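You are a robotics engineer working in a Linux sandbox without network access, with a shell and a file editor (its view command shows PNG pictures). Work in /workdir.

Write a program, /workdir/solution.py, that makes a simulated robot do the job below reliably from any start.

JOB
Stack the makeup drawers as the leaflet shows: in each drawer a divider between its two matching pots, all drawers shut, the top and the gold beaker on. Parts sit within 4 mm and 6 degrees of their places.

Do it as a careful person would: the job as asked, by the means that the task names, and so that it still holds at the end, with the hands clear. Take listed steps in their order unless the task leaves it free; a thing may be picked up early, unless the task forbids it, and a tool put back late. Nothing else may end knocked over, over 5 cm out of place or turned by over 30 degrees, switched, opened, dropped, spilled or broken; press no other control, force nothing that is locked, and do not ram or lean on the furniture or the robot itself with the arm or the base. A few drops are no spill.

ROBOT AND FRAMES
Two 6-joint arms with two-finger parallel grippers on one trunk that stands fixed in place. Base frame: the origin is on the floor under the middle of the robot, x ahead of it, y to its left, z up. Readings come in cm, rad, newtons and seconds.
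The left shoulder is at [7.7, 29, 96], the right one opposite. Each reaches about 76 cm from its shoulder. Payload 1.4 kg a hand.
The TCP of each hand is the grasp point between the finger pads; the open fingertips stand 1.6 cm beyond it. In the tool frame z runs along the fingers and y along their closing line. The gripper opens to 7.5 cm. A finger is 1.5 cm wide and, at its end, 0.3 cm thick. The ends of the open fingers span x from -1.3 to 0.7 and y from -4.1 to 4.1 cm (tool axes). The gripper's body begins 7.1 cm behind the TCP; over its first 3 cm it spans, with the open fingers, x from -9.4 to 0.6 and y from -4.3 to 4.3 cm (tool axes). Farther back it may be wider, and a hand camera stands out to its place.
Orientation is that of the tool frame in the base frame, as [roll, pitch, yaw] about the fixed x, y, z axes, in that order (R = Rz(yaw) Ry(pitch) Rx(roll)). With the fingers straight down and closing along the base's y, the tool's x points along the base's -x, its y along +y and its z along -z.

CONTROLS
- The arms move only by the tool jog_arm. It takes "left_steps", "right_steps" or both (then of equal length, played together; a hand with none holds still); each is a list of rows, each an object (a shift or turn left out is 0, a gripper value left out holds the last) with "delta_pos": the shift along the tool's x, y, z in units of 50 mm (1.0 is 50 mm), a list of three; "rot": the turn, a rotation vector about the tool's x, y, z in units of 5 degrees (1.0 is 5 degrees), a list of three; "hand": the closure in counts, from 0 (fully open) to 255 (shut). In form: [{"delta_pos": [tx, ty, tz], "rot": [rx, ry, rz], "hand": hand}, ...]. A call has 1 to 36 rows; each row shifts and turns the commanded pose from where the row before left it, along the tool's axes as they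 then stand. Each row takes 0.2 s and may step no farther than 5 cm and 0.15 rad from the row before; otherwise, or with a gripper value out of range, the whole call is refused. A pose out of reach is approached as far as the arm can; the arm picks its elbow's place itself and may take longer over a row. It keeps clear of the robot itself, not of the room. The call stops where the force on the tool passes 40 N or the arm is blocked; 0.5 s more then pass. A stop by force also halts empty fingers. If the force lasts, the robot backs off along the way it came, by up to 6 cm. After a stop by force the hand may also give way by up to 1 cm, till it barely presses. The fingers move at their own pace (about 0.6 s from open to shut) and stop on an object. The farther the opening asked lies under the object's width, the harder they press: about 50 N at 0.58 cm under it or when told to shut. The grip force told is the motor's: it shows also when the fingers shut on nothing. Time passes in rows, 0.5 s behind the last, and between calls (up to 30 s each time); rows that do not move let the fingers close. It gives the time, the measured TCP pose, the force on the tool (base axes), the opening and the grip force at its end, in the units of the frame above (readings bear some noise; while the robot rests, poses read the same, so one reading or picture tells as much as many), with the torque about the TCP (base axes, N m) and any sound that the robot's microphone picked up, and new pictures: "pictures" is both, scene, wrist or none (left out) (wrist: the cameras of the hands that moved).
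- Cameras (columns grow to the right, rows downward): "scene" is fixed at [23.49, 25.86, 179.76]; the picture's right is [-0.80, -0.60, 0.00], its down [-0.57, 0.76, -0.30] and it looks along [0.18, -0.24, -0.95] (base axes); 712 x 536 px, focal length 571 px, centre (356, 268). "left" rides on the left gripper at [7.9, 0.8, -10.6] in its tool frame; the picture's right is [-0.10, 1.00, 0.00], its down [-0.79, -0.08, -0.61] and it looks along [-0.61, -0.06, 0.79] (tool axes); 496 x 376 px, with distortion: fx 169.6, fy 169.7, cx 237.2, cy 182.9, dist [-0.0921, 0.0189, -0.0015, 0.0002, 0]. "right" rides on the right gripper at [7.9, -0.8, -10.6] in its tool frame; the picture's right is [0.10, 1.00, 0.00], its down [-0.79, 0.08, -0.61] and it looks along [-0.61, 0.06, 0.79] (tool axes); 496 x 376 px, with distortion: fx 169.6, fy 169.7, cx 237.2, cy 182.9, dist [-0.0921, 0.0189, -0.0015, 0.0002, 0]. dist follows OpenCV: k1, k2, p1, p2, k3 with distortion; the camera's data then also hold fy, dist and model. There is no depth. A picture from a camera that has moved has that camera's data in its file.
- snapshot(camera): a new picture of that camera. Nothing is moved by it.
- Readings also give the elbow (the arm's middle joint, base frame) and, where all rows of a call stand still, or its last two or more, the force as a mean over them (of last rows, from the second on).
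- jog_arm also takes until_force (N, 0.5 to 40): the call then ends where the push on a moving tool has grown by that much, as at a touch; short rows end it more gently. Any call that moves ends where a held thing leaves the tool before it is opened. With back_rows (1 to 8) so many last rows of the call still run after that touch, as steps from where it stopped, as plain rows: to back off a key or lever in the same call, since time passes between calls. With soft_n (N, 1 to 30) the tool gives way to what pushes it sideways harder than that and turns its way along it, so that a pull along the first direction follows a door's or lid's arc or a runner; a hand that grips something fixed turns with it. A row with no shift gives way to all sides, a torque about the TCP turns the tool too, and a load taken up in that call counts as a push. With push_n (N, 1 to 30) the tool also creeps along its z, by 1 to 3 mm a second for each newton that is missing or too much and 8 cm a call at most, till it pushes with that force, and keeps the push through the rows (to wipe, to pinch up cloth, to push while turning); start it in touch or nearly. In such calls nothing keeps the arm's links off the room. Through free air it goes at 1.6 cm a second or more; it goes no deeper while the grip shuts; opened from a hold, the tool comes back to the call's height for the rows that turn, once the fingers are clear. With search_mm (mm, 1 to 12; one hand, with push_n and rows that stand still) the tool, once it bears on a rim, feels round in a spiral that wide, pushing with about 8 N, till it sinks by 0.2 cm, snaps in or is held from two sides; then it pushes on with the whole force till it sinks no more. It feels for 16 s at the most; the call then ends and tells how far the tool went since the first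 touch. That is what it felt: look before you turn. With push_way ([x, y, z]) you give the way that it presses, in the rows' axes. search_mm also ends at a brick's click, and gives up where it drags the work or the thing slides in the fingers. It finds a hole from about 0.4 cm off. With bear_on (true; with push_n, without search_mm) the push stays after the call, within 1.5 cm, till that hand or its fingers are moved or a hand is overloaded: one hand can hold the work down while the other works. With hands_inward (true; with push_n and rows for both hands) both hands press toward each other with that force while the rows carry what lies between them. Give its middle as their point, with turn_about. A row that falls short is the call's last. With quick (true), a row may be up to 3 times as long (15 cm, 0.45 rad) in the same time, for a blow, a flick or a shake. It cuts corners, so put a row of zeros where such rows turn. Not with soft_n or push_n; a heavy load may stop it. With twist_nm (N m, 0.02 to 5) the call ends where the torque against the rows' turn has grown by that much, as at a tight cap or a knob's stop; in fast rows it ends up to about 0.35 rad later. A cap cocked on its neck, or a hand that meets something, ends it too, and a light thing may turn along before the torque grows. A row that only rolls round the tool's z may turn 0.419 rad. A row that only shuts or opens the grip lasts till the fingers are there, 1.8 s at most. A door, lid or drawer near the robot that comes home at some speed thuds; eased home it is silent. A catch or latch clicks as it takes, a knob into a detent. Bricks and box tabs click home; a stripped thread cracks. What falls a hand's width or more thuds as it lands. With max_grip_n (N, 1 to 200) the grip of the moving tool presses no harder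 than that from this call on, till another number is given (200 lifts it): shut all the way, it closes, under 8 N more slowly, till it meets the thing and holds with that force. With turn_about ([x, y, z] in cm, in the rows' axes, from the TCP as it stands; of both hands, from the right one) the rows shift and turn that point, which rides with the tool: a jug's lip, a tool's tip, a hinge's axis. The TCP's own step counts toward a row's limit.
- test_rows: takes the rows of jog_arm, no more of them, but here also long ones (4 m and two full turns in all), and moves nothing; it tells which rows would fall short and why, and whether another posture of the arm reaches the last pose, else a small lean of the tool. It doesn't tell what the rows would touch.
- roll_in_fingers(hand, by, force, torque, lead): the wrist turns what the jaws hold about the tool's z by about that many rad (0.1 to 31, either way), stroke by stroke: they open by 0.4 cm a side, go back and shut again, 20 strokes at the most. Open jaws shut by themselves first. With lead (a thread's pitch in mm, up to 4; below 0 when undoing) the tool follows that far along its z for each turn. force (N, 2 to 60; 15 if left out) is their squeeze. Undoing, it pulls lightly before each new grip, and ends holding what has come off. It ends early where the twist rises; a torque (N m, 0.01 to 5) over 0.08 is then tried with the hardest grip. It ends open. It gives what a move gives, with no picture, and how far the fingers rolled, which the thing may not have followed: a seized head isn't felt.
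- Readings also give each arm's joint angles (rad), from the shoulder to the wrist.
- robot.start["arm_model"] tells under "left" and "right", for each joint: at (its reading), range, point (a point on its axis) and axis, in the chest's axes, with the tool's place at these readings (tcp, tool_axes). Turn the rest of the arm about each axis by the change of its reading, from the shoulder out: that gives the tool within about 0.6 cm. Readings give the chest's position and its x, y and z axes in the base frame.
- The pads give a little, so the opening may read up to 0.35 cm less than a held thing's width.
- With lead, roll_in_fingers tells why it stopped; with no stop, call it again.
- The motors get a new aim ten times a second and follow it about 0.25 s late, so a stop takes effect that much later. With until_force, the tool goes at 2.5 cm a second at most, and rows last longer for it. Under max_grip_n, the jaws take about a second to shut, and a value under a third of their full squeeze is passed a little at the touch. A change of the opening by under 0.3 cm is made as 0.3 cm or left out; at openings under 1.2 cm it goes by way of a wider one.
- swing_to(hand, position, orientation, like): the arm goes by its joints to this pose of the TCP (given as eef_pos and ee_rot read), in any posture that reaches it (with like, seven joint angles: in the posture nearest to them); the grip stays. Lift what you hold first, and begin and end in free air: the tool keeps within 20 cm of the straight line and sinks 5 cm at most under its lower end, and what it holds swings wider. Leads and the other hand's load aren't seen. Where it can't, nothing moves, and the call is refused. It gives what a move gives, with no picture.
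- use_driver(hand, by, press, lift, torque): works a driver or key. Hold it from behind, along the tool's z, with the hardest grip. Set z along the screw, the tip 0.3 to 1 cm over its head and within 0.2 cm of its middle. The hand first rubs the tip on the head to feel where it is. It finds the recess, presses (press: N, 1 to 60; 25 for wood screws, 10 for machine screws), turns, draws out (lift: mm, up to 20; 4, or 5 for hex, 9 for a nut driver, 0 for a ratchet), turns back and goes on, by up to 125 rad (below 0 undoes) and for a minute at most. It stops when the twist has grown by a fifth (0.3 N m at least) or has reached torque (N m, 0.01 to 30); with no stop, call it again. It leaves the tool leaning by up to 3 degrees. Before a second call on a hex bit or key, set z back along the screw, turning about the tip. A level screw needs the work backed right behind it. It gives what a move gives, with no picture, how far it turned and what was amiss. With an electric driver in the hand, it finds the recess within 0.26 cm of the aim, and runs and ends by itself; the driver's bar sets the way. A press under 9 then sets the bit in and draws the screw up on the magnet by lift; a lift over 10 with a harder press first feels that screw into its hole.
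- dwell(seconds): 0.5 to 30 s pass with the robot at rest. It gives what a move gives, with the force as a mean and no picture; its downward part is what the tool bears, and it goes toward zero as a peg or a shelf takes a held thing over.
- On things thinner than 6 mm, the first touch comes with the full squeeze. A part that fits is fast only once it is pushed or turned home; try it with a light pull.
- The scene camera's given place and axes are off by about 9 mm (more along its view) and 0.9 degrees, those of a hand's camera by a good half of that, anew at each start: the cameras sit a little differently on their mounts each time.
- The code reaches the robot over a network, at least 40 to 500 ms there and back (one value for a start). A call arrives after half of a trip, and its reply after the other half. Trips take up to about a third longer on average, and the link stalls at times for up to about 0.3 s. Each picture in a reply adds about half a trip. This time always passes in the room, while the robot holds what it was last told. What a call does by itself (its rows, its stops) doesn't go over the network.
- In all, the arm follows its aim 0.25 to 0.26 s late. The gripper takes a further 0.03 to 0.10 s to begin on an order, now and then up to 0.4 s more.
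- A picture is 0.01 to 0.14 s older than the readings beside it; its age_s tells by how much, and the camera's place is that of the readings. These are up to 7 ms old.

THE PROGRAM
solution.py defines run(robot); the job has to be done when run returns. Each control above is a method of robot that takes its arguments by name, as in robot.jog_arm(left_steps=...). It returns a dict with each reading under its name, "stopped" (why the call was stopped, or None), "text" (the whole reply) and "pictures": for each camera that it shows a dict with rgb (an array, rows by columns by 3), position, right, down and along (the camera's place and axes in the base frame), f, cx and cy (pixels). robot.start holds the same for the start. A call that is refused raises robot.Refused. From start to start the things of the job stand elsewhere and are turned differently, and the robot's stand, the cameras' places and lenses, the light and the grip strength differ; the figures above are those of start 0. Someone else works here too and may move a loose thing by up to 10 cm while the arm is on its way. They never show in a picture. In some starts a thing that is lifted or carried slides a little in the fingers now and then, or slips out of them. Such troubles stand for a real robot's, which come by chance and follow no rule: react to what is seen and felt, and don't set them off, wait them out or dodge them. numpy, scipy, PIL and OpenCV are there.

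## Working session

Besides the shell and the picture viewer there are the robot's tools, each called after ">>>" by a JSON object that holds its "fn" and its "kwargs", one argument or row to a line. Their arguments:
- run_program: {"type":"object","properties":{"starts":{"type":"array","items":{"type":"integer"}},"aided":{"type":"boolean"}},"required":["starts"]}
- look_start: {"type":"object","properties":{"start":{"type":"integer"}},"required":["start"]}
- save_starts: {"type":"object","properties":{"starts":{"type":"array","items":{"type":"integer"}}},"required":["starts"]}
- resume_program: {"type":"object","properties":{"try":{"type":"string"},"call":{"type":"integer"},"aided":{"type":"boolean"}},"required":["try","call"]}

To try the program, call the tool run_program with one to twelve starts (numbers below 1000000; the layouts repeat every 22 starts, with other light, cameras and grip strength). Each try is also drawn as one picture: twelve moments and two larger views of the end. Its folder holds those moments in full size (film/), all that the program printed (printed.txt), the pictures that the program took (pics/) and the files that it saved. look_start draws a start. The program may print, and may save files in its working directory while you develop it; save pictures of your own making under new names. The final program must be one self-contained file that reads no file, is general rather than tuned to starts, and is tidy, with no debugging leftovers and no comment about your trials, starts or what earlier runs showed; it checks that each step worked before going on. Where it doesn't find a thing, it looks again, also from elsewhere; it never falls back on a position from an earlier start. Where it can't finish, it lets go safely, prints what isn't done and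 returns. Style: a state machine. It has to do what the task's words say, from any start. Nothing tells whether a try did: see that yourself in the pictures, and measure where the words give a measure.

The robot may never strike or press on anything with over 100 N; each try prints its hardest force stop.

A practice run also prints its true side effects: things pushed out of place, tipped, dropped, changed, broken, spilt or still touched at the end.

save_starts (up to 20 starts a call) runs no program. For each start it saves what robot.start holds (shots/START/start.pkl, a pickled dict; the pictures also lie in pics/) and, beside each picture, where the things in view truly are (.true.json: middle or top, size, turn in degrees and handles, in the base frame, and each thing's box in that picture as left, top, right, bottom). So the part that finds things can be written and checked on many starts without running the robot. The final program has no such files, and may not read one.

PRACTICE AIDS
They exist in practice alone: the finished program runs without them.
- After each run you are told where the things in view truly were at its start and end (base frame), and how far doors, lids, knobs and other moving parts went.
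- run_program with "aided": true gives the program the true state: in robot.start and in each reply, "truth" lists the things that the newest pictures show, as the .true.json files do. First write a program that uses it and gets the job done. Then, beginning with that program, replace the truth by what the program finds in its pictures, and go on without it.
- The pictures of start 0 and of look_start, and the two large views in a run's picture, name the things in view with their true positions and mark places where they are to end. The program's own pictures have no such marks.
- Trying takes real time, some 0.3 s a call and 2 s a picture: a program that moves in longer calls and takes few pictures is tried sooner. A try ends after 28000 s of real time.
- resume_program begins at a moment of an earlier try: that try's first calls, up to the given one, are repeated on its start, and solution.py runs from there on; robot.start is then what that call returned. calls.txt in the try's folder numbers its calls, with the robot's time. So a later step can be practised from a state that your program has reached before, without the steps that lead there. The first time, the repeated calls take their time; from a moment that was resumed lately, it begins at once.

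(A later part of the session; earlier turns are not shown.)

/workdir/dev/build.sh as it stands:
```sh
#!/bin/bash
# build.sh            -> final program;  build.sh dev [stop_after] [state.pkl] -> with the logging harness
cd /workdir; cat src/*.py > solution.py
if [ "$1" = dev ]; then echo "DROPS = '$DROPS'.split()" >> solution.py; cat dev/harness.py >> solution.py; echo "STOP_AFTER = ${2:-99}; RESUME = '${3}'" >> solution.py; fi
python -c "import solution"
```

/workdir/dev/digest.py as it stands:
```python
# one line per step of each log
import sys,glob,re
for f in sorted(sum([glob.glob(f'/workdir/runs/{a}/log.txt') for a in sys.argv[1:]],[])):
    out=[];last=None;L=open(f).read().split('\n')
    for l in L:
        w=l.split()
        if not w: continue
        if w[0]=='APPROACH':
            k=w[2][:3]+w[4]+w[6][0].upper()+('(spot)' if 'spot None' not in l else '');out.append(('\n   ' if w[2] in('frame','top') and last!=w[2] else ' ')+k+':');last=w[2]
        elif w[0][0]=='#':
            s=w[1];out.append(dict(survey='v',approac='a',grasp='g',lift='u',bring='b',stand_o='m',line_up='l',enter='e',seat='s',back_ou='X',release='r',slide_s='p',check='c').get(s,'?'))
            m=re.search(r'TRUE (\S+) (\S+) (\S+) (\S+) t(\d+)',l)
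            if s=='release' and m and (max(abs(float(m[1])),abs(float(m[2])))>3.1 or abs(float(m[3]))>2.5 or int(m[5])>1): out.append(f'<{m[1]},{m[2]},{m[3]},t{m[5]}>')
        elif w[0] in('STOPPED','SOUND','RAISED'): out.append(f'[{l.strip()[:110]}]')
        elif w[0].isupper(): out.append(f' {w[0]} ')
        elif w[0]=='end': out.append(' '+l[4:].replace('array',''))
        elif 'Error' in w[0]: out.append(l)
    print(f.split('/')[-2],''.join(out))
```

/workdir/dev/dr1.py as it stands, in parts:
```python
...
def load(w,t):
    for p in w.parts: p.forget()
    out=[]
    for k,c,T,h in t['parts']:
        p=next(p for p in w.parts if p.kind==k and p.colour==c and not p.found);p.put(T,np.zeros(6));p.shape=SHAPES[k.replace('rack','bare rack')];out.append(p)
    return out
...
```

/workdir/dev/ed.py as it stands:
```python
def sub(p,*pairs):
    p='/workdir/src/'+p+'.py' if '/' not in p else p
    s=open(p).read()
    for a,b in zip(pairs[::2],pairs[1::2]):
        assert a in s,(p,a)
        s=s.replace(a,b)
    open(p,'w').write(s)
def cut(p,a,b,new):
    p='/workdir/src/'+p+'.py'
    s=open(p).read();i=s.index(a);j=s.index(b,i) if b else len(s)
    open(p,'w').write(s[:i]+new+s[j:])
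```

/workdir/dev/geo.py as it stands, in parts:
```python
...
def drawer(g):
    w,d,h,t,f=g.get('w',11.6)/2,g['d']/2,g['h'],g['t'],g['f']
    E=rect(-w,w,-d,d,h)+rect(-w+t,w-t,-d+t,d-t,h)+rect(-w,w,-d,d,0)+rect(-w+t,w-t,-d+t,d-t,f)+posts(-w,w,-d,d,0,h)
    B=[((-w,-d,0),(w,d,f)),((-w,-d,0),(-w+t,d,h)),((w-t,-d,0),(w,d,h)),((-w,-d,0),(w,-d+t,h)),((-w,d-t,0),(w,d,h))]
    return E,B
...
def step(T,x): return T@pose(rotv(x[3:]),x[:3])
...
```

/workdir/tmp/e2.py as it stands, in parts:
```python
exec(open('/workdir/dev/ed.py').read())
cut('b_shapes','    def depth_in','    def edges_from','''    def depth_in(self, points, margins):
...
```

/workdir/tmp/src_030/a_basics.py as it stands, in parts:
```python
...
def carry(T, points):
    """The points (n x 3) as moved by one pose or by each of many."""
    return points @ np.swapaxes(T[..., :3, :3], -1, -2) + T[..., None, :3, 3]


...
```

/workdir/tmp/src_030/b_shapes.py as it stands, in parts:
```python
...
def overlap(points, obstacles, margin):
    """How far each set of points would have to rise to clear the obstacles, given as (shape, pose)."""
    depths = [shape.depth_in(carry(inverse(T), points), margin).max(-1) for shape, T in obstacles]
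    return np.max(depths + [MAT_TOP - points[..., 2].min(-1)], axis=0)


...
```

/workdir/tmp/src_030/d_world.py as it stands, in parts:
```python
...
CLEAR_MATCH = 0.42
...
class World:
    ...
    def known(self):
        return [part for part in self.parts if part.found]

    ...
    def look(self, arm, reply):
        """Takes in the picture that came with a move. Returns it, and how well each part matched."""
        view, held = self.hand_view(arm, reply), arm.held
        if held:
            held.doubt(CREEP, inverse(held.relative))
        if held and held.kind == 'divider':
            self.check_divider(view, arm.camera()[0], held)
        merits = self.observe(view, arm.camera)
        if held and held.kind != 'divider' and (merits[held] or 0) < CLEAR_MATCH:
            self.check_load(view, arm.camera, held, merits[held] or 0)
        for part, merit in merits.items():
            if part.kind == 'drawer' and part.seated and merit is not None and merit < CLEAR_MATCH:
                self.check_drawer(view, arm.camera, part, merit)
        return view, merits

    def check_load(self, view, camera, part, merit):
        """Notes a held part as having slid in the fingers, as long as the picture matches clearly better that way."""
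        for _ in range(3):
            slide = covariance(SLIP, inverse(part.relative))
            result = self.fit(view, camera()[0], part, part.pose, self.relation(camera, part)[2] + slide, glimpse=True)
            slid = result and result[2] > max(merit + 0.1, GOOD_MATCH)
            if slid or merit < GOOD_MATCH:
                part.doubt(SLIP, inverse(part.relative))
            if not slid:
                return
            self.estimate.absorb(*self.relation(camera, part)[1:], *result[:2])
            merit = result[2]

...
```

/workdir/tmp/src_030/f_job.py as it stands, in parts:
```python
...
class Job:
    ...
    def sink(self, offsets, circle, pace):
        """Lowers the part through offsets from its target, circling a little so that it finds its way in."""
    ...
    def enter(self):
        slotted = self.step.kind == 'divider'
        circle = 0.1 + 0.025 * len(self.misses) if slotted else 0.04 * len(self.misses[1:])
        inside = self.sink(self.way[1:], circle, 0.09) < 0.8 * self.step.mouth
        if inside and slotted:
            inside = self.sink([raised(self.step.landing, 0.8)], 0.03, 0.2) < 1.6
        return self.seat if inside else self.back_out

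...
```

```bash
cd /workdir; awk '/^APPROACH wood base/{f=1} /^APPROACH yellow/{f=0} f' runs/030_start199/log.txt | cut -c1-170; sed -n 1,215p src/e_plan.py
```

```text
APPROACH wood base at 0 cm right at [58.32 -3.95 74.82] lean 0 yaw -77 grip [ 6.5  -1.04  4.41] tilt 28 cost 2.0 spot None
 #19 approac r w2.77 Fz1 off0.3 T@g -7.7 -3.6 53.3/-0.3 0.3 0.4 | ba*57
 #20 approac r w2.77 Fz1 off0.5 T@g -3.5 0.5 34.6/-0.1 -0.2 0.1 | ba*58
 #21 approac r w2.77 Fz-0 off-0.5 T@g -1.3 -1.1 30.9/-0.2 0.0 -0.0 | ba*56
 #22 approac r w2.77 Fz-1 off-0.2 T@g -0.4 1.3 36.9/0.2 0.0 -0.1 | ba*58
 #23 grasp r w2.77 Fz1 off0.6 T@g -0.2 -1.1 1.5/0.3 -0.0 -0.1 | ba*56
   STOPPED stopped in row 9 (right hand): the held thing left the tool; the commanded pose is now the measured one
   RAISED stopped in row 9 (right hand): the held 
RECOVER 
FIND_DROPPED 
 #26 find_dr r w2.31 Fz-1 off-0.7 | 
APPROACH wood base at 0 cm right at [57.19 -4.5  74.81] lean 0 yaw -77 grip [ 6.5  -1.04  4.41] tilt 28 cost 1.9 spot None
 #27 approac r w2.81 Fz0 off-0.2 T@g 0.1 -2.1 49.0/-0.6 -0.0 -0.0 | ba*55
 #28 approac r w2.81 Fz-0 off-0.1 T@g 0.0 -0.5 34.3/0.1 0.1 -0.0 | ba*57
 #29 grasp r w2.81 Fz1 off0.6 T@g -0.4 2.3 5.6/0.5 0.1 -0.0 | ba*58
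 #30 grasp r w2.81 Fz1 off0.4 T@g -0.3 2.0 3.4/0.5 0.2 0.1 | ba*58
 #31 grasp r w2.81 Fz-1 off0.5 T@g -0.1 0.6 2.5/0.1 -0.0 0.1 | ba*57
 #33 lift r w1.19 Fz-6 off-3.3 P@g -4.7 147.9 6.7/-4.4 -2.2 13.1 hand 1.3 -0.2 1.7/0.2 0.1 0.0 | ba*59
 #34 lift r w1.19 Fz-8 off-3.8 P@g 1.1 142.4 24.4/-5.7 -3.5 13.3 hand 1.4 -0.2 1.7/0.2 0.1 0.0 | ba*55
 #35 bring r w1.19 Fz-3 off-2.0 P@g 2.1 -8.7 19.6/-1.2 -0.7 1.0 hand 1.5 -0.2 1.6/0.3 0.1 0.0 | ba*60
 #36 stand_o r w1.19 Fz-5 off-2.0 P@g 1.1 0.2 9.0/-0.4 -0.1 -0.2 | ba*61
 #37 stand_o r w1.19 Fz1 off-1.3 P@g 0.5 0.3 0.9/-0.2 -0.1 0.1 | ba*59
 #39 release r w2.28 Fz-1 off-0.4 P@g 0.2 0.5 0.5/-0.1 -0.2 0.4 | ba*62

# ---------------------------------------------------------------------------------- planning

def on_the_mat(xs, ys):
    """Poses on the mat (places x yaws)."""
    places = np.array(list(itertools.product(xs, ys, [MAT_TOP])))
    return pose(spin(Z, np.arange(0, 360, 15) * DEG), places[:, None])


def facing_down(place, yaw, tilt):
    """A tool pose with the fingers down, tilted away from the camera's side and turned, both in degrees."""
    return pose(spin(Z, yaw * DEG) @ spin(Y, -tilt * DEG) @ FINGERS_DOWN, place)


TILTS = np.array([-12, 0, 10, 19, 28, 37, 46, 55]) * DEG
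WEDGE = 19 * DEG
PICK_LIFT = 5.5
SPOTS = on_the_mat(np.arange(28, 62, 2.5), np.arange(-45, 50, 2.5))
SITES = on_the_mat(np.arange(30, 56, 1.5), np.arange(-20, 22, 2))
LOOKOUTS = np.array([facing_down(place, yaw, tilt) for *place, yaw, tilt in itertools.product(
    range(26, 60, 6), range(-48, 49, 8), (91, 98), range(-50, 51, 25), (12, 30))])
GLANCES = np.array(list(itertools.product(range(-12, 13, 4), range(-12, 13, 4), (2, 6))))


class Grips:
    """Ways to hold a kind of part: tool poses in the part's frame, each with its width and a cost.

    A hold is the point of the part's top that is gripped, the side that the camera is on in degrees,
    the width and the depth of the grip, and its cost. Each is tried with the tool tilted in its plane.
    """

    def __init__(self, kind, holds, squeeze):
        grips = []
        for (top, heading, width, depth, cost), tilt in itertools.product(holds, TILTS):
            rotation = spin(Z, heading * DEG - np.pi) @ spin(Y, -tilt) @ FINGERS_DOWN
            on_pad = np.array([-0.15, 0, 1.65]) - 0.6 * depth * np.array([np.sin(WEDGE), 0, np.cos(WEDGE)])
            tool = pose(rotation, top - 0.4 * depth * Z - rotation @ on_pad)
            if SHAPES[kind].depth_in(carry(tool, hand_points(width + 0.6)), 0.22).max() < 0:
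                grips.append((tool, width, tilt, cost + ((tilt - 14 * DEG) / (22 * DEG)) ** 2))
        self.poses, self.widths, self.tilts, self.costs = map(np.array, zip(*grips))
        self.squeeze = squeeze


def frame_holds(top, side_cost):
    return ([((0, 3.95, top), heading, 0.6, 2.8, 0) for heading in (0, 180)]
            + [((x, 3.95, top), heading, 0.6, 2.8, 2.5) for x, heading in ((3.5, 0), (-3.5, 180))]
            + [((x, y, top), heading, 1.2, 2.8, side_cost) for x in (-6.5, 6.5)
               for y, heading in ((0.4, 90), (-0.4, -90))])


def round_holds(top, width, depth):
    return [((0, 0, top), heading, width, depth, 0.3 + 0.3 * np.sin(heading * DEG)) for heading in range(0, 360, 15)]


GRIPS = {kind: Grips(kind, holds, squeeze) for kind, squeeze, holds in (
    ('base', 60, frame_holds(PLINTH + LEVEL, 1.5)),
    ('frame', 45, frame_holds(LEVEL, 0.3)),
    ('drawer', 40, [((x, y, 3.6), heading, 0.26, 2.3, 0.7 * ((x > 0) == (heading == 0)))
                    for x in (-2.7, 2.7) for y in (-3.75, 3.75) for heading in (0, 180)]
     + [((x, 0, 3.6), heading, 0.26, 2.3, 0.3) for x in (-5.65, 5.65) for heading in (90, -90)]),
    ('top', 40, [((0, 0, 3.8), heading, 0.55, 1.8, 0) for heading in (90, -90)]
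     + [((0, 0, 3.8), heading, 5.9, 1.8, 7) for heading in (0, 180)]),
    ('divider', 40, [((0, 0, 3.1), heading, 0.4, 1.6, cost) for heading, cost in ((90, 2.5), (-90, 0))]),
    ('pot', 25, round_holds(2.7, 3.8, 1.6)),
    ('beaker', 20, round_holds(7.0, 4.3, 2.5)))}

# How far a seated part may seem to be beside its place and above it.
LEEWAYS = {'drawer': (0.3, 0.7), 'divider': (0.55, 0.8), 'pot': (0.25, 0.8), 'beaker': (0.3, 0.3)}
# A drawer lands short of its place and slides shut. A divider bears on the back wall, which keeps the drawer shut.
LANDINGS = {'drawer': -0.4, 'divider': 0.18}


class Step:
    """One part of the leaflet: its seat on the part below, and the height at which it first meets that part."""

    def __init__(self, kind, colour, support=None, seat=np.eye(4), mouth=0.0):
        self.kind, self.name, self.support, self.seat, self.mouth = kind, f'{colour} {kind}', support, seat, mouth
        self.in_tower = support.in_tower @ seat if support else seat
        self.landing = shift(y=LANDINGS.get(kind, 0))
        self.hover = mouth + (2.8 if kind in LEEWAYS else 2)
        self.leeway, self.headroom = LEEWAYS.get(kind, (0.4, 0.45))
        self.put_down_cost = 25 if kind == 'divider' else 6
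        self.part = None

    def __str__(self):
        return f'{self.name} at {self.in_tower[2, 3]:.0f} cm'

    @property
    def done(self):
        return self.part is not None and self.part.seated

    def ways_in(self, misses):
        """Lists of offsets from the seat that lead from just above the mouth to inside it.

        The misses are the offsets at which earlier tries got stuck.
        """
        if self.kind == 'drawer':
            return [self.dipping(end, 5.78, 5 * DEG, 0.1, 0) for end in (X, -X)]
        if self.kind == 'divider':
            # A held divider's length is seen poorly, so each new try starts somewhere else along it,
            # and against the side to which it slid off.
            along = (-0.15, -0.05, 0.1, -0.4, -0.15)[len(misses) % 5]
            across = np.clip(-0.5 * misses[-1][0, 3], -0.15, 0.15) if misses else 0
            return [shift(across) @ self.dipping(Y, 3.55, 4 * DEG, 0.04, along)]
        return [raised(self.landing, np.array([self.mouth + 0.8, max(self.mouth - 1.3, -0.4)]))]

    def dipping(self, end, half, angle, play, aside):
        """One end dips in and slides up to the wall, which then guides the other end in."""
        tilted = pose(spin(np.cross(Z, end), angle), half * np.sin(angle) * Z)
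        stages = ((tilted, aside - play - 0.14, 0.55), (tilted, aside - play - 0.14, -0.5),
                  (tilted, aside + play + 0.14, -0.5), (np.eye(4), play + 0.08, -0.7), (np.eye(4), 0, -1.3))
        return np.array([self.landing @ pose(place=along * end + (self.mouth + up) * Z) @ T for T, along, up in stages])


def leaflet():
    steps = [Step('base', 'wood')]
    frame, foot = steps[0], PLINTH
    for colour in DRAWER_COLOURS:
        drawer = Step('drawer', colour, frame, shift(0, DRAWER_SHUT, foot + FRAME_FLOOR), LEVEL - FRAME_FLOOR)
        steps += [drawer, Step('divider', 'white', drawer, shift(z=DRAWER_FLOOR), 3.3)]
        steps += [Step('pot', colour, drawer, shift(x, 0, DRAWER_FLOOR), 3.3) for x in (-2.88, 2.88)]
        kind = 'top' if colour == DRAWER_COLOURS[-1] else 'frame'
        frame, foot = Step(kind, 'wood', frame, shift(z=foot + LEVEL), 0.8), 0
        steps.append(frame)
    return steps + [Step('beaker', 'gold', frame, shift(-3.3, 0, 0.6), 0.7)]


class Transfer:
    """A plan for one arm to take a part with one grip, to its seat or to a spot on the mat."""

    def __init__(self, cost, arm, part, grip, relabel, spot=None):
        grips = GRIPS[part.kind]
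        self.cost, self.arm, self.part, self.relabel, self.spot = cost, arm, part, relabel, spot
        self.origin = None
        self.grip, self.width, self.squeeze = grips.poses[grip], grips.widths[grip], grips.squeeze


def cheapest(costs, count):
    """The indices of the least of the finite costs, in rising order."""
    order = np.argsort(costs, axis=None)[:min(count, np.isfinite(costs).sum())]
    return list(zip(*np.unravel_index(order, costs.shape)))


def crowding(points, obstacles):
    """The cost of what is in the way of a hand with these points."""
    obstacles = [(shape, T) for shape, T in obstacles if length(T[:2, 3] - points[0, :2]) < 26]
    if overlap(points, obstacles, HAND_GIRTH + 0.15) > 0:
        return np.inf
    return 1.5 * sum(overlap(points, obstacles, HAND_GIRTH + margin) > -0.3 for margin in (0.5, 1.0))


def gap(shape, T, other_shape, other):
    """The free room between the outline of a shape, at one or many poses, and that of another."""
    rooms = []
    for relative, own, far in ((inverse(other) @ T, other_shape, shape), (inverse(T) @ other, shape, other_shape)):
        rooms.append(np.abs(relative[..., :2, 3]) - own.size[:2] - np.abs(relative[..., :2, :2]) @ far.size[:2])
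    return np.max(rooms, axis=(0, -1))


class Planner:
    """Chooses the tower's site, the arm and grip for each part, and paths over what is on the table."""

    def __init__(self, world, steps):
        self.world, self.steps, self.site = world, steps, None
        self.blocked_spots, self.failed_picks = [], {arm: [] for arm in world.arms}
        self.seat_costs = {step: self.seat_cost(step) for step in steps}

    def seat_cost(self, step):
        """The grips' costs, infinite where the hand would meet the tower at the part's seat."""
        grips, stand = GRIPS[step.kind], shift(z=MAT_TOP)
        tower = [(SHAPES[earlier.kind], stand @ earlier.in_tower) for earlier in self.steps[:self.steps.index(step)]]
        points = np.array([carry(stand @ step.in_tower @ grip, hand_points(width + 0.9))
                           for grip, width in zip(grips.poses, grips.widths)])
        # A camera that looks nearly level judges the distance to the seat poorly.
        poor_sight = 2 * np.square(np.clip(grips.tilts / DEG - 37, 0, None) / 9) * bool(step.support)
        return (grips.costs + poor_sight + np.where(overlap(points, tower, HAND_GIRTH + 0.3) < -0.15, 0, np.inf)
                + 1.0 * (overlap(points, tower, HAND_GIRTH + 0.6) > -0.3))

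    def shun(self, step, grip):
        """Makes a grip with which a part would not go in, and those like it, costlier for that step."""
        unlike = length([to_twist(T) / spread(2, 10) for T in inverse(grip) @ GRIPS[step.kind].poses])
        self.seat_costs[step] += 4 * np.exp(-unlike ** 2 / 2)

    def obstacles(self, skip):
        return [(part.shape, part.pose) for part in self.world.known() if part is not skip]

    @staticmethod
    def reach_cost(arm, tools, lift):
        slack = np.minimum(arm.angles_for(tools)[1], arm.angles_for(raised(tools, lift))[1])
        return np.where(slack > 0.06, np.square(np.clip(0.3 - slack, 0, None) / 0.16), np.inf)

    def pick_costs(self, arm, part, T, careful=True):
        """For each grip, what it costs to take the part from the pose T, and which of its like turns is best."""
        grips, angles = GRIPS[part.kind], np.arange(part.shape.turns) * 2 * np.pi / part.shape.turns
        tools = T @ pose(spin(Z, angles))[:, None] @ grips.poses
        costs = self.reach_cost(arm, tools, PICK_LIFT) + 0.15 * arm.angles_for(tools)[0][..., 5] ** 2
        if careful:
            others, worked_out = self.obstacles(part), {}
            for index in zip(*np.nonzero(np.isfinite(costs))):
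                key = tuple(tools[index][:3].round(2).ravel() + 0.0)
                if key not in worked_out:
                    points = carry(tools[index], hand_points(self.opening(part, grips.widths[index[1]])))
                    clear = overlap(points, [(part.shape, T)], 0.1) <= 0
                    worked_out[key] = crowding(points, others) if clear else np.inf
                costs[index] += worked_out[key]
            for tool in self.failed_picks[arm]:
                costs += 5 * ((length((tools - tool)[..., :3, 3]) < 4) & (tools[..., :3, 0] @ tool[:3, 0] > 0.94))
        return costs.min(0), angles[costs.argmin(0)]

    def opening(self, part, width):
        """How far the fingers open around a part: less inside the tower than on the mat."""
        return min(width + (1.1 if part.holder is self.world.base else 1.6), FULL_OPENING)

    def place_costs(self, arm, step, goals):
        costs = np.full(goals.shape[:-2] + self.seat_costs[step].shape, np.inf)
```

```bash
cd /workdir; python dev/show.py 030_start207 202 203 204 237 238 239 150,110,340,290 z3
```

```text
(no output)
```

View /workdir/tmp/s.png

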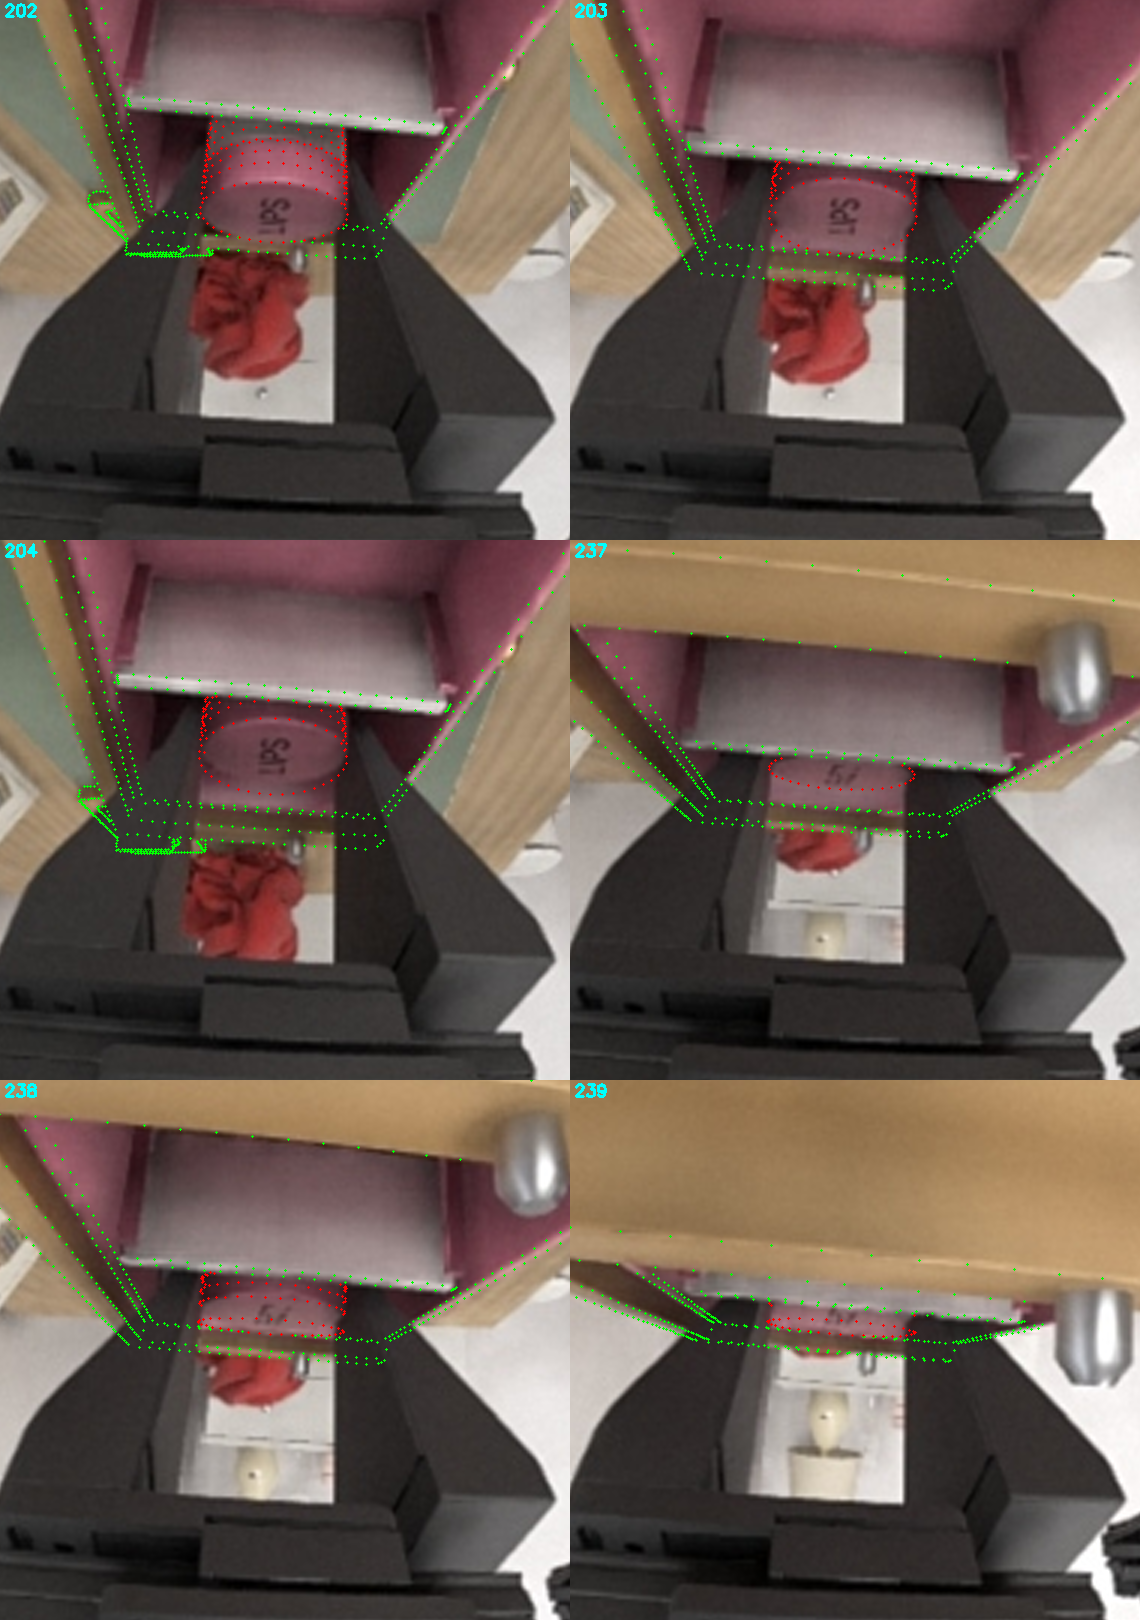

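```bash
cd /workdir; cat > /tmp/e.py <<'EOF'
exec(open('/workdir/dev/ed.py').read())
sub('d_world', '''        if held and held.kind != 'divider' and (merits[held] or 0) < CLEAR_MATCH:
''', '''        if held and not self.shows_little(held) and (merits[held] or 0) < CLEAR_MATCH:
''', '''    def check_load(self, view, camera, part, merit):
''', '''    def shows_little(self, load):
        """Whether a held part shows too little outline to tell a slide by, as a pot does once it is in a drawer."""
        drawers = [(part.shape, part.pose) for part in self.known() if part.kind == 'drawer']
        sunk = overlap(carry(load.pose, load.shape.foot), drawers, 1.2) > 1
        return load.kind == 'divider' or load.kind == 'pot' and sunk

    def check_load(self, view, camera, part, merit):
''')
EOF
python /tmp/e.py; ls runs/030_start207/*.pkl | tr '\n' ' '; dev/build.sh dev 15 /workdir/runs/030_start207/state13_192.pkl
```

```text
runs/030_start207/state00_14.pkl runs/030_start207/state01_26.pkl runs/030_start207/state02_41.pkl runs/030_start207/state03_54.pkl runs/030_start207/state04_68.pkl runs/030_start207/state05_85.pkl runs/030_start207/state06_99.pkl runs/030_start207/state07_112.pkl runs/030_start207/state08_126.pkl runs/030_start207/state09_138.pkl runs/030_start207/state10_151.pkl runs/030_start207/state11_167.pkl runs/030_start207/state12_179.pkl runs/030_start207/state13_192.pkl runs/030_start207/state14_263.pkl runs/030_start207/state15_278.pkl runs/030_start207/state16_295.pkl runs/030_start207/state17_309.pkl runs/030_start207/trace.pkl 
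```

>>> {"fn": "resume_program", "kwargs": {
  "try": "030_start207",
  "call": 192,
  "aided": true
}}

```text
start 207: the program ran to its end; ended at 742 s after 30 calls; force stops 0; side effects: none; picture: runs/031_start207/film.png
truly, at the start (base frame, cm): drawer tower base middle [59.1, -3.7, 78.1], turned -125.0 degrees; makeup drawer middle [51.7, 35.8, 76.6], turned -90.0 degrees; drawer divider middle [55.7, -16.7, 76.7], turned -90.0 degrees; face balm pot middle [39.7, -15.6, 76.1], turned -90.0 degrees; face balm pot middle [46.7, -22.7, 76.1], turned -90.0 degrees; stacking frame middle [64.9, 18.2, 77.5], turned -90.0 degrees; makeup drawer middle [52.4, 18.3, 76.6], turned -90.0 degrees; drawer divider middle [55.7, -20.7, 76.7], turned -90.0 degrees; eye shadow pot middle [39.6, -29.6, 76.1], turned -90.0 degrees; eye shadow pot middle [48.5, -16.9, 76.1], turned 1.0 degrees; stacking frame middle [33.8, 14.0, 77.3], turned -91.0 degrees; makeup drawer middle [39.9, 35.9, 76.6], turned -90.0 degrees; drawer divider middle [55.7, -24.7, 76.7], turned -90.0 degrees; lip balm pot middle [41.3, -21.4, 76.1], turned -169.0 degrees; lip balm pot middle [46.6, -29.7, 76.1], turned -90.0 degrees; tower top middle [65.0, 35.7, 76.7], turned -90.0 degrees
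truly, at the end (base frame, cm): drawer tower base middle [47.0, -1.5, 78.1], turned -104.0 degrees; makeup drawer middle [45.9, -1.3, 78.3], turned -104.0 degrees; drawer divider middle [46.8, -1.4, 87.6], turned -104.0 degrees; face balm pot middle [46.1, -4.3, 78.2], turned -60.0 degrees; face balm pot middle [47.4, 1.4, 78.2], turned -18.0 degrees; stacking frame middle [47.1, -1.5, 87.9], turned -104.0 degrees; makeup drawer middle [46.0, -1.3, 82.9], turned -104.0 degrees; drawer divider middle [46.8, -1.5, 83.0], turned -104.0 degrees; eye shadow pot middle [47.5, 1.5, 82.8], turned -14.0 degrees; eye shadow pot middle [46.1, -4.2, 82.8], turned 65.0 degrees; stacking frame middle [47.0, -1.5, 83.3], turned -104.0 degrees; makeup drawer middle [46.0, -1.3, 87.5], turned -104.0 degrees; drawer divider middle [46.8, -1.5, 78.4], turned -103.0 degrees; lip balm pot middle [47.5, 1.4, 87.4], turned -101.0 degrees; lip balm pot middle [46.0, -4.2, 87.4], turned 2.0 degrees; tower top middle [65.0, 35.7, 76.7], turned -90.0 degrees
```

```bash
cd /workdir; cut -c1-140 runs/031_start207/log.txt | sed -n 6,16p; awk '/^APPROACH gold/{f=1} f' runs/030_start200/log.txt | cut -c1-150 | tail -32; sed -n 215,324p src/e_plan.py
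```

```text
 #198 bring r w3.73 Fz1 off-0.7 P@g -0.8 1.0 63.3/-0.3 -0.6 -0.0 hand -3.3 0.1 0.5/-0.0 0.3 -0.0 TRUE -1.3 1.0 63.7 3 t0 | dr56 po*59
 #199 line_up r w3.73 Fz-0 off-0.5 P@g -1.3 -1.0 42.9/-0.2 0.3 0.3 TRUE -1.8 -1.2 43.7 4 t1 | dr54 po*60
 #200 line_up r w3.73 Fz0 off-0.3 P@g -0.3 0.1 41.8/-0.1 0.1 0.2 TRUE -1.0 0.0 42.7 3 t1 | dr51 po*59
 #201 enter r w3.73 Fz0 off0.2 P@g 0.7 -0.3 17.2/-0.2 -0.4 0.1 TRUE 0.2 -0.7 17.7 3 t1 | dr39 po*44
 #202 seat r w3.73 Fz1 off-0.2 P@g 0.4 -0.9 1.6/-0.1 0.0 0.0 TRUE -0.8 -0.9 2.7 3 t1 | dr42 po*34
 #203 seat r w3.73 Fz0 off0.0 P@g 1.2 -1.7 3.3/-0.2 -0.1 0.2 TRUE 0.4 -1.7 4.7 3 t1 | dr42 po*42
 #204 seat r w3.73 Fz-1 off0.2 P@g -0.7 0.5 4.4/0.0 0.3 -0.1 TRUE -1.0 0.0 5.7 3 t1 | dr44 po*39
 #205 seat r w3.73 Fz2 off0.3 P@g -0.1 0.3 0.4/0.0 0.0 0.0 TRUE -1.0 0.0 1.7 3 t1 | dr40 po*37
 #207 release r w4.95 Fz-2 off0.3 P@g 0.2 0.3 0.5/0.1 -0.6 -0.0 TRUE -1.0 0.0 0.7 3 t0 | dr57 po*53
APPROACH pink pot at 11 cm right at [ 45.87 -30.06  74.81] lean 0 yaw 163 grip [0.68 0.   2.61] tilt 19 cost 0.4 spot None
 #208 approac r w5.45 Fz0 off0.4 T@g 2.1 -1.7 55.7/-0.2 0.4 -0.1 | po*66
 #264 lift r w4.23 Fz-2 off-1.0 P@g 429.5 -45.7 -124.3/-0.6 -0.4 -30.2 hand 0.3 -0.1 -1.6/0.2 -0.0 -0.0 TRUE 429.0 -46.0 -124.0 -2 t1 | be*50
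 #265 bring r w4.23 Fz1 off-1.0 P@g 2.8 -5.4 42.8/-0.0 -0.1 -0.0 hand 0.5 -0.0 -2.0/0.1 -0.1 0.1 TRUE 3.0 -5.0 43.0 28 t0 | to53 be*50
 #266 line_up r w4.23 Fz0 off-0.5 P@g -1.3 -1.5 17.5/0.1 0.3 0.2 TRUE -1.0 -1.0 18.0 28 t0 | to52 be*48 dr35
 #267 line_up r w4.23 Fz1 off-0.5 P@g -1.4 -0.7 17.2/0.3 0.2 0.0 TRUE -1.0 -1.0 17.0 28 t0 | to51 be*45
 #268 line_up r w4.23 Fz4 off-0.6 P@g -0.0 -1.1 14.5/0.0 -0.1 -0.1 TRUE -0.0 0.0 14.0 28 t1 | to52 be*47
 #269 line_up r w4.23 Fz1 off-0.5 P@g -1.6 0.9 11.2/0.3 0.2 -0.1 TRUE -1.0 1.0 11.0 28 t0 | to50 be*45
 #270 line_up r w4.23 Fz-1 off-0.8 P@g 0.9 -0.1 8.8/-0.1 -0.2 0.2 TRUE 1.0 1.0 9.0 28 t1 | to52 be*48
 #271 enter r w4.23 Fz3 off-0.2 P@g 0.4 0.0 4.0/0.1 0.3 -0.0 TRUE 1.0 1.0 4.0 28 t0 | to49 be*44
 #272 seat r w4.23 Fz2 off-0.3 P@g 0.5 -0.3 4.0/-0.0 0.3 0.0 TRUE 1.0 1.0 4.0 28 t0 | to49 be*42
 #273 seat r w4.23 Fz4 off0.6 P@g 0.5 -0.3 3.7/0.4 0.4 0.2 TRUE 1.0 1.0 4.0 28 t1 | to48 be*42
 #274 seat r w4.23 Fz5 off0.8 P@g 0.1 -0.5 3.6/1.2 0.6 0.0 TRUE -0.0 0.0 4.0 28 t1 | to53 be*42 dr34
 #275 back_ou r w4.23 Fz-1 off-0.8 P@g 1.6 -2.0 15.2/1.2 0.5 0.1 hand 1.1 -0.0 -3.0/0.2 -0.5 0.3 TRUE 2.0 -1.0 15.0 28 t1 | to49 be*45 dr34
 #276 line_up r w4.23 Fz-3 off-0.7 P@g 1.3 -1.7 13.4/-0.2 -0.2 -0.1 TRUE 1.0 -1.0 13.0 28 t1 | to52 be*48
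 #277 line_up r w4.23 Fz-2 off-0.6 P@g 0.3 -0.6 15.4/-0.1 -0.2 -0.1 TRUE 1.0 0.0 15.0 28 t1 | to52 be*46
 #278 line_up r w4.23 Fz-4 off-1.1 P@g 0.6 -0.0 9.4/-0.2 -0.0 -0.2 TRUE 1.0 1.0 9.0 28 t1 | to51 be*47
 #279 enter r w4.23 Fz6 off-0.2 P@g 0.5 -0.0 4.1/0.1 0.2 0.0 TRUE 1.0 1.0 4.0 28 t0 | to49 be*43
 #280 seat r w4.23 Fz2 off-0.3 P@g 0.5 -0.3 4.0/0.4 0.5 0.0 TRUE 1.0 1.0 4.0 28 t0 | to49 be*42
 #281 seat r w4.23 Fz8 off0.6 P@g -0.5 -0.3 3.8/0.3 0.4 0.3 TRUE -1.0 1.0 4.0 29 t0 | to50 be*36
 #282 seat r w4.23 Fz2 off0.7 P@g -0.6 -0.3 3.7/1.1 1.1 0.4 TRUE -0.0 1.0 4.0 29 t1 | to52 be*41
 #283 back_ou r w4.23 Fz-2 off-0.8 P@g -0.3 -0.5 16.4/1.2 1.1 0.4 hand 1.1 -0.0 -3.2/0.3 -0.4 0.4 TRUE -0.0 0.0 16.0 29 t1 | to50 be*46 dr33
 #284 line_up r w4.23 Fz-1 off-0.6 P@g 0.3 -0.8 15.9/0.3 0.2 0.0 TRUE -0.0 0.0 16.0 28 t0 | to51 be*47
 #285 line_up r w4.23 Fz-0 off-0.4 P@g -0.8 1.0 9.9/0.1 0.1 0.1 TRUE -1.0 2.0 10.0 28 t0 | to51 be*46 dr34
 #286 line_up r w4.23 Fz-2 off-1.0 P@g 1.4 -1.1 9.2/-0.3 -0.3 0.1 TRUE 1.0 0.0 9.0 28 t1 | to50 be*46
 #287 line_up r w4.23 Fz-5 off-0.9 P@g -1.4 1.8 10.8/0.4 0.2 0.1 TRUE -1.0 3.0 11.0 28 t0 | to51 be*45
 #288 line_up r w4.23 Fz1 off-0.8 P@g 0.2 -0.3 9.8/-0.1 0.0 -0.1 TRUE -0.0 1.0 9.0 28 t1 | to51 be*47
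 #289 enter r w4.23 Fz1 off0.3 P@g 0.5 -0.0 4.0/0.2 0.3 0.0 TRUE 1.0 1.0 4.0 29 t0 | to48 be*42
 #290 seat r w4.23 Fz4 off-0.1 P@g 0.5 -0.4 4.1/0.2 0.3 -0.0 TRUE -0.0 1.0 4.0 28 t0 | to49 be*43
 #291 seat r w4.23 Fz4 off0.7 P@g -0.6 -0.5 3.8/0.3 0.3 0.2 TRUE -1.0 1.0 4.0 29 t0 | to50 be*39
 #292 seat r w4.23 Fz8 off0.4 P@g -0.4 -0.1 0.0/0.4 0.4 0.0 TRUE -1.0 1.0 0.0 29 t0 | to55 be*38 dr34
 #294 release r w5.44 Fz-1 off-0.6 P@g -0.4 -0.2 -0.0/0.1 -0.0 0.0 TRUE -1.0 1.0 0.0 29 t0 | to52 be*43 dr32
FINISH 
end cpu 101 site (array([42., -2.]), -90)
        costs = np.full(goals.shape[:-2] + self.seat_costs[step].shape, np.inf)
        usable = np.isfinite(self.seat_costs[step])
        tools = goals[..., None, :, :] @ GRIPS[step.kind].poses[usable]
        costs[..., usable] = self.reach_cost(arm, tools, step.hover) + self.seat_costs[step][usable]
        return costs

    def room_at(self, part, spots):
        """The room that is left around a part at each of these poses; less than none off the mat."""
        taken = self.obstacles(part) + self.blocked_spots
        if self.site is not None and part is not self.world.base:
            taken.append((SHAPES['base'], self.site))
        room = np.min([gap(part.shape, spots, shape, T) for shape, T in taken], axis=0)
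        return np.where(self.world.on_mat(part.shape, spots, 0.8), room, -1)

    def rough_cost(self, steps, parts, sites):
        """The least cost of sharing out like parts among their seats, for each site of the tower."""
        costs = {}
        for step in steps:
            places = {arm: self.place_costs(arm, step, sites @ step.in_tower) for arm in self.world.arms}
            indirect = [place.min(-1) + 1.5 * step.put_down_cost for place in places.values()]
            for part in parts:
                direct = [(place + self.pick_costs(arm, part, part.pose, not step.support)[0]).min(-1)
                          for arm, place in places.items()]
                costs[step, part] = np.min(direct + indirect, axis=0)
        return np.min([sum(costs[pair] for pair in zip(steps, order)) for order in itertools.permutations(parts)], 0)

    def choose_site(self):
        """Puts the tower where all its parts can be brought at the least cost."""
        room = self.room_at(self.world.base, SITES)
        sites, room = SITES[room > 1.2], room[room > 1.2]
        total = 0.7 * np.clip(6 - room, 0, None) ** 2 + 3 * (1 + sites[:, 1, 0])
        for name in dict.fromkeys(step.name for step in self.steps):
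            hopeful = total < total.min(initial=np.inf) + 25
            total, sites = total[hopeful], sites[hopeful]
            total = total + self.rough_cost([step for step in self.steps if step.name == name],
                                            [part for part in self.world.known() if part.name == name], sites)
        if np.isfinite(total).any():
            self.site = sites[total.argmin()]
        return self.site is not None

    def goal(self, step):
        return step.support.part.pose @ step.seat if step.support else self.site

    def transfer(self, step, parts):
        """The cheapest way to bring one of these parts to its seat, or to where it can be gripped anew."""
        places = {arm: self.place_costs(arm, step, self.goal(step)) for arm in self.world.arms}
        picks = {(arm, part): self.pick_costs(arm, part, part.pose) for arm in self.world.arms for part in parts}
        plans = []
        for (arm, part), (pick, relabels) in picks.items():
            grip = (pick + places[arm]).argmin()
            plans.append(Transfer((pick + places[arm])[grip], arm, part, grip, relabels[grip]))
        if min(plan.cost for plan in plans) > step.put_down_cost + 2:
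            plans += [self.put_down(step, arm, part, *pick, places) for (arm, part), pick in picks.items()
                      if np.isfinite(pick[0]).any()]
        later = [other for other in self.steps if other.name == step.name and other is not step and not other.done]
        rest = {part: self.rough_cost(later, [other for other in parts if other is not part], self.world.base.pose)
                for part in parts}
        best = min(plans, key=lambda plan: plan.cost + min(rest[plan.part], 99))
        return best if np.isfinite(best.cost) else None

    def put_down(self, step, arm, part, pick, relabels, places):
        """The best spot on the mat from which a second grip can take the part on."""
        grips = GRIPS[part.kind]
        spots, room = SPOTS, self.room_at(part, SPOTS)
        free = room > 1.2

        def best_grip(hand, costs):
            usable = np.argsort(costs)[:min(24, np.isfinite(costs).sum())]
            total = np.full(room.shape + costs.shape, np.inf)
            reach = self.reach_cost(hand, spots[free][:, None] @ grips.poses[usable], PICK_LIFT)
            total[(*(index[:, None] for index in np.nonzero(free)), usable)] = reach + costs[usable]
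            return total.min(-1), total.argmin(-1)

        first, grip = best_grip(arm, pick + grips.costs)
        second = np.min([best_grip(hand, costs)[0] for hand, costs in places.items()], axis=0)
        second = np.tile(second.reshape(len(spots), part.shape.turns, -1).min(1), part.shape.turns)
        way = length(spots[..., :2, 3] - part.pose[:2, 3])
        total = step.put_down_cost + first + second + 0.3 * np.clip(5 - room, 0, None) ** 2 + 0.02 * way
        best = Transfer(np.inf, arm, part, 0, 0)
        for index in cheapest(total, 200):
            if total[index] > best.cost - 1:
                break
            spot, chosen = spots[index], grip[index]
            points = carry(spot @ grips.poses[chosen], hand_points(grips.widths[chosen] + 1.1))
            cost = total[index] + crowding(points, self.obstacles(part))
            if cost < best.cost:
                cost += min((self.pick_costs(hand, part, spot)[0] + costs).min() for hand, costs in places.items())
                cost -= second[index]
            if cost < best.cost:
                best = Transfer(cost, arm, part, chosen, relabels[chosen], spot)
        return best

    def can_seat(self, arm, step):
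        """Whether the arm can bring its load to the seat, the way it lies in the fingers now."""
        tool = self.goal(step) @ inverse(arm.held.relative)
        tower = [(done.part.shape, done.part.pose) for done in self.steps if done.done]
        return (min(arm.angles_for(raised(tool, np.array([0, step.hover])))[1]) > 0.02
                and overlap(carry(tool, hand_points(arm.opening + 0.5)), tower, HAND_GIRTH) < 0.1)

    def spot_for_load(self, arm, origin):
        """A near and free spot on the mat where an arm can set down what it took from the origin."""
        spots = np.vstack([SPOTS.reshape(-1, 4, 4), [pose(spin(Z, yaw_of(origin)), (*origin[:2, 3], MAT_TOP))]])
        room, tools = self.room_at(arm.held, spots), spots @ inverse(arm.held.relative)
        cost = (self.reach_cost(arm, tools, PICK_LIFT) + np.where(room > 0.3, 10 * (room < 1.2), np.inf)
                + 0.3 * np.clip(5 - room, 0, None) ** 2 + 0.05 * length(spots[:, :2, 3] - arm.held.pose[:2, 3]))
        options, points = cheapest(cost, 300), hand_points(arm.opening + 1.1)
        for index in options:
            cost[index] += crowding(carry(tools[index], points), self.obstacles(arm.held))
        best = min(options, key=cost.__getitem__, default=None)
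        return spots[best] if best and np.isfinite(cost[best]) else None
```

```bash
cd /workdir; cat > /tmp/e.py <<'EOF'
exec(open('/workdir/dev/ed.py').read())
sub('f_job', '''        slotted = self.step.kind == 'divider'
        circle = 0.1 + 0.025 * len(self.misses) if slotted else 0.04 * len(self.misses[1:])
        inside = self.sink(self.way[1:], circle, 0.09) < 0.8 * self.step.mouth
        if inside and slotted:
''', '''        kind = self.step.kind
        circle = 0.1 + 0.025 * len(self.misses) if kind in ('divider', 'beaker') else 0.04 * len(self.misses[1:])
        inside = self.sink(self.way[1:], circle, 0.09) < 0.8 * self.step.mouth
        if inside and kind == 'divider':
''')
EOF
python /tmp/e.py; dev/build.sh dev; rm -rf tmp/src_032; cp -r src tmp/src_032; for r in 024 025 030; do python dev/digest.py "$r*" | grep -o 'bea16.:[a-zA-Z]*' | tr -cd 'X\n' | tr '\n' ','; echo; done
```

```text
,,XX,,,,,,XX,,X,,
,,,,,,,,,,,,
,,,,X,,XX,,XX,,,,,,
```

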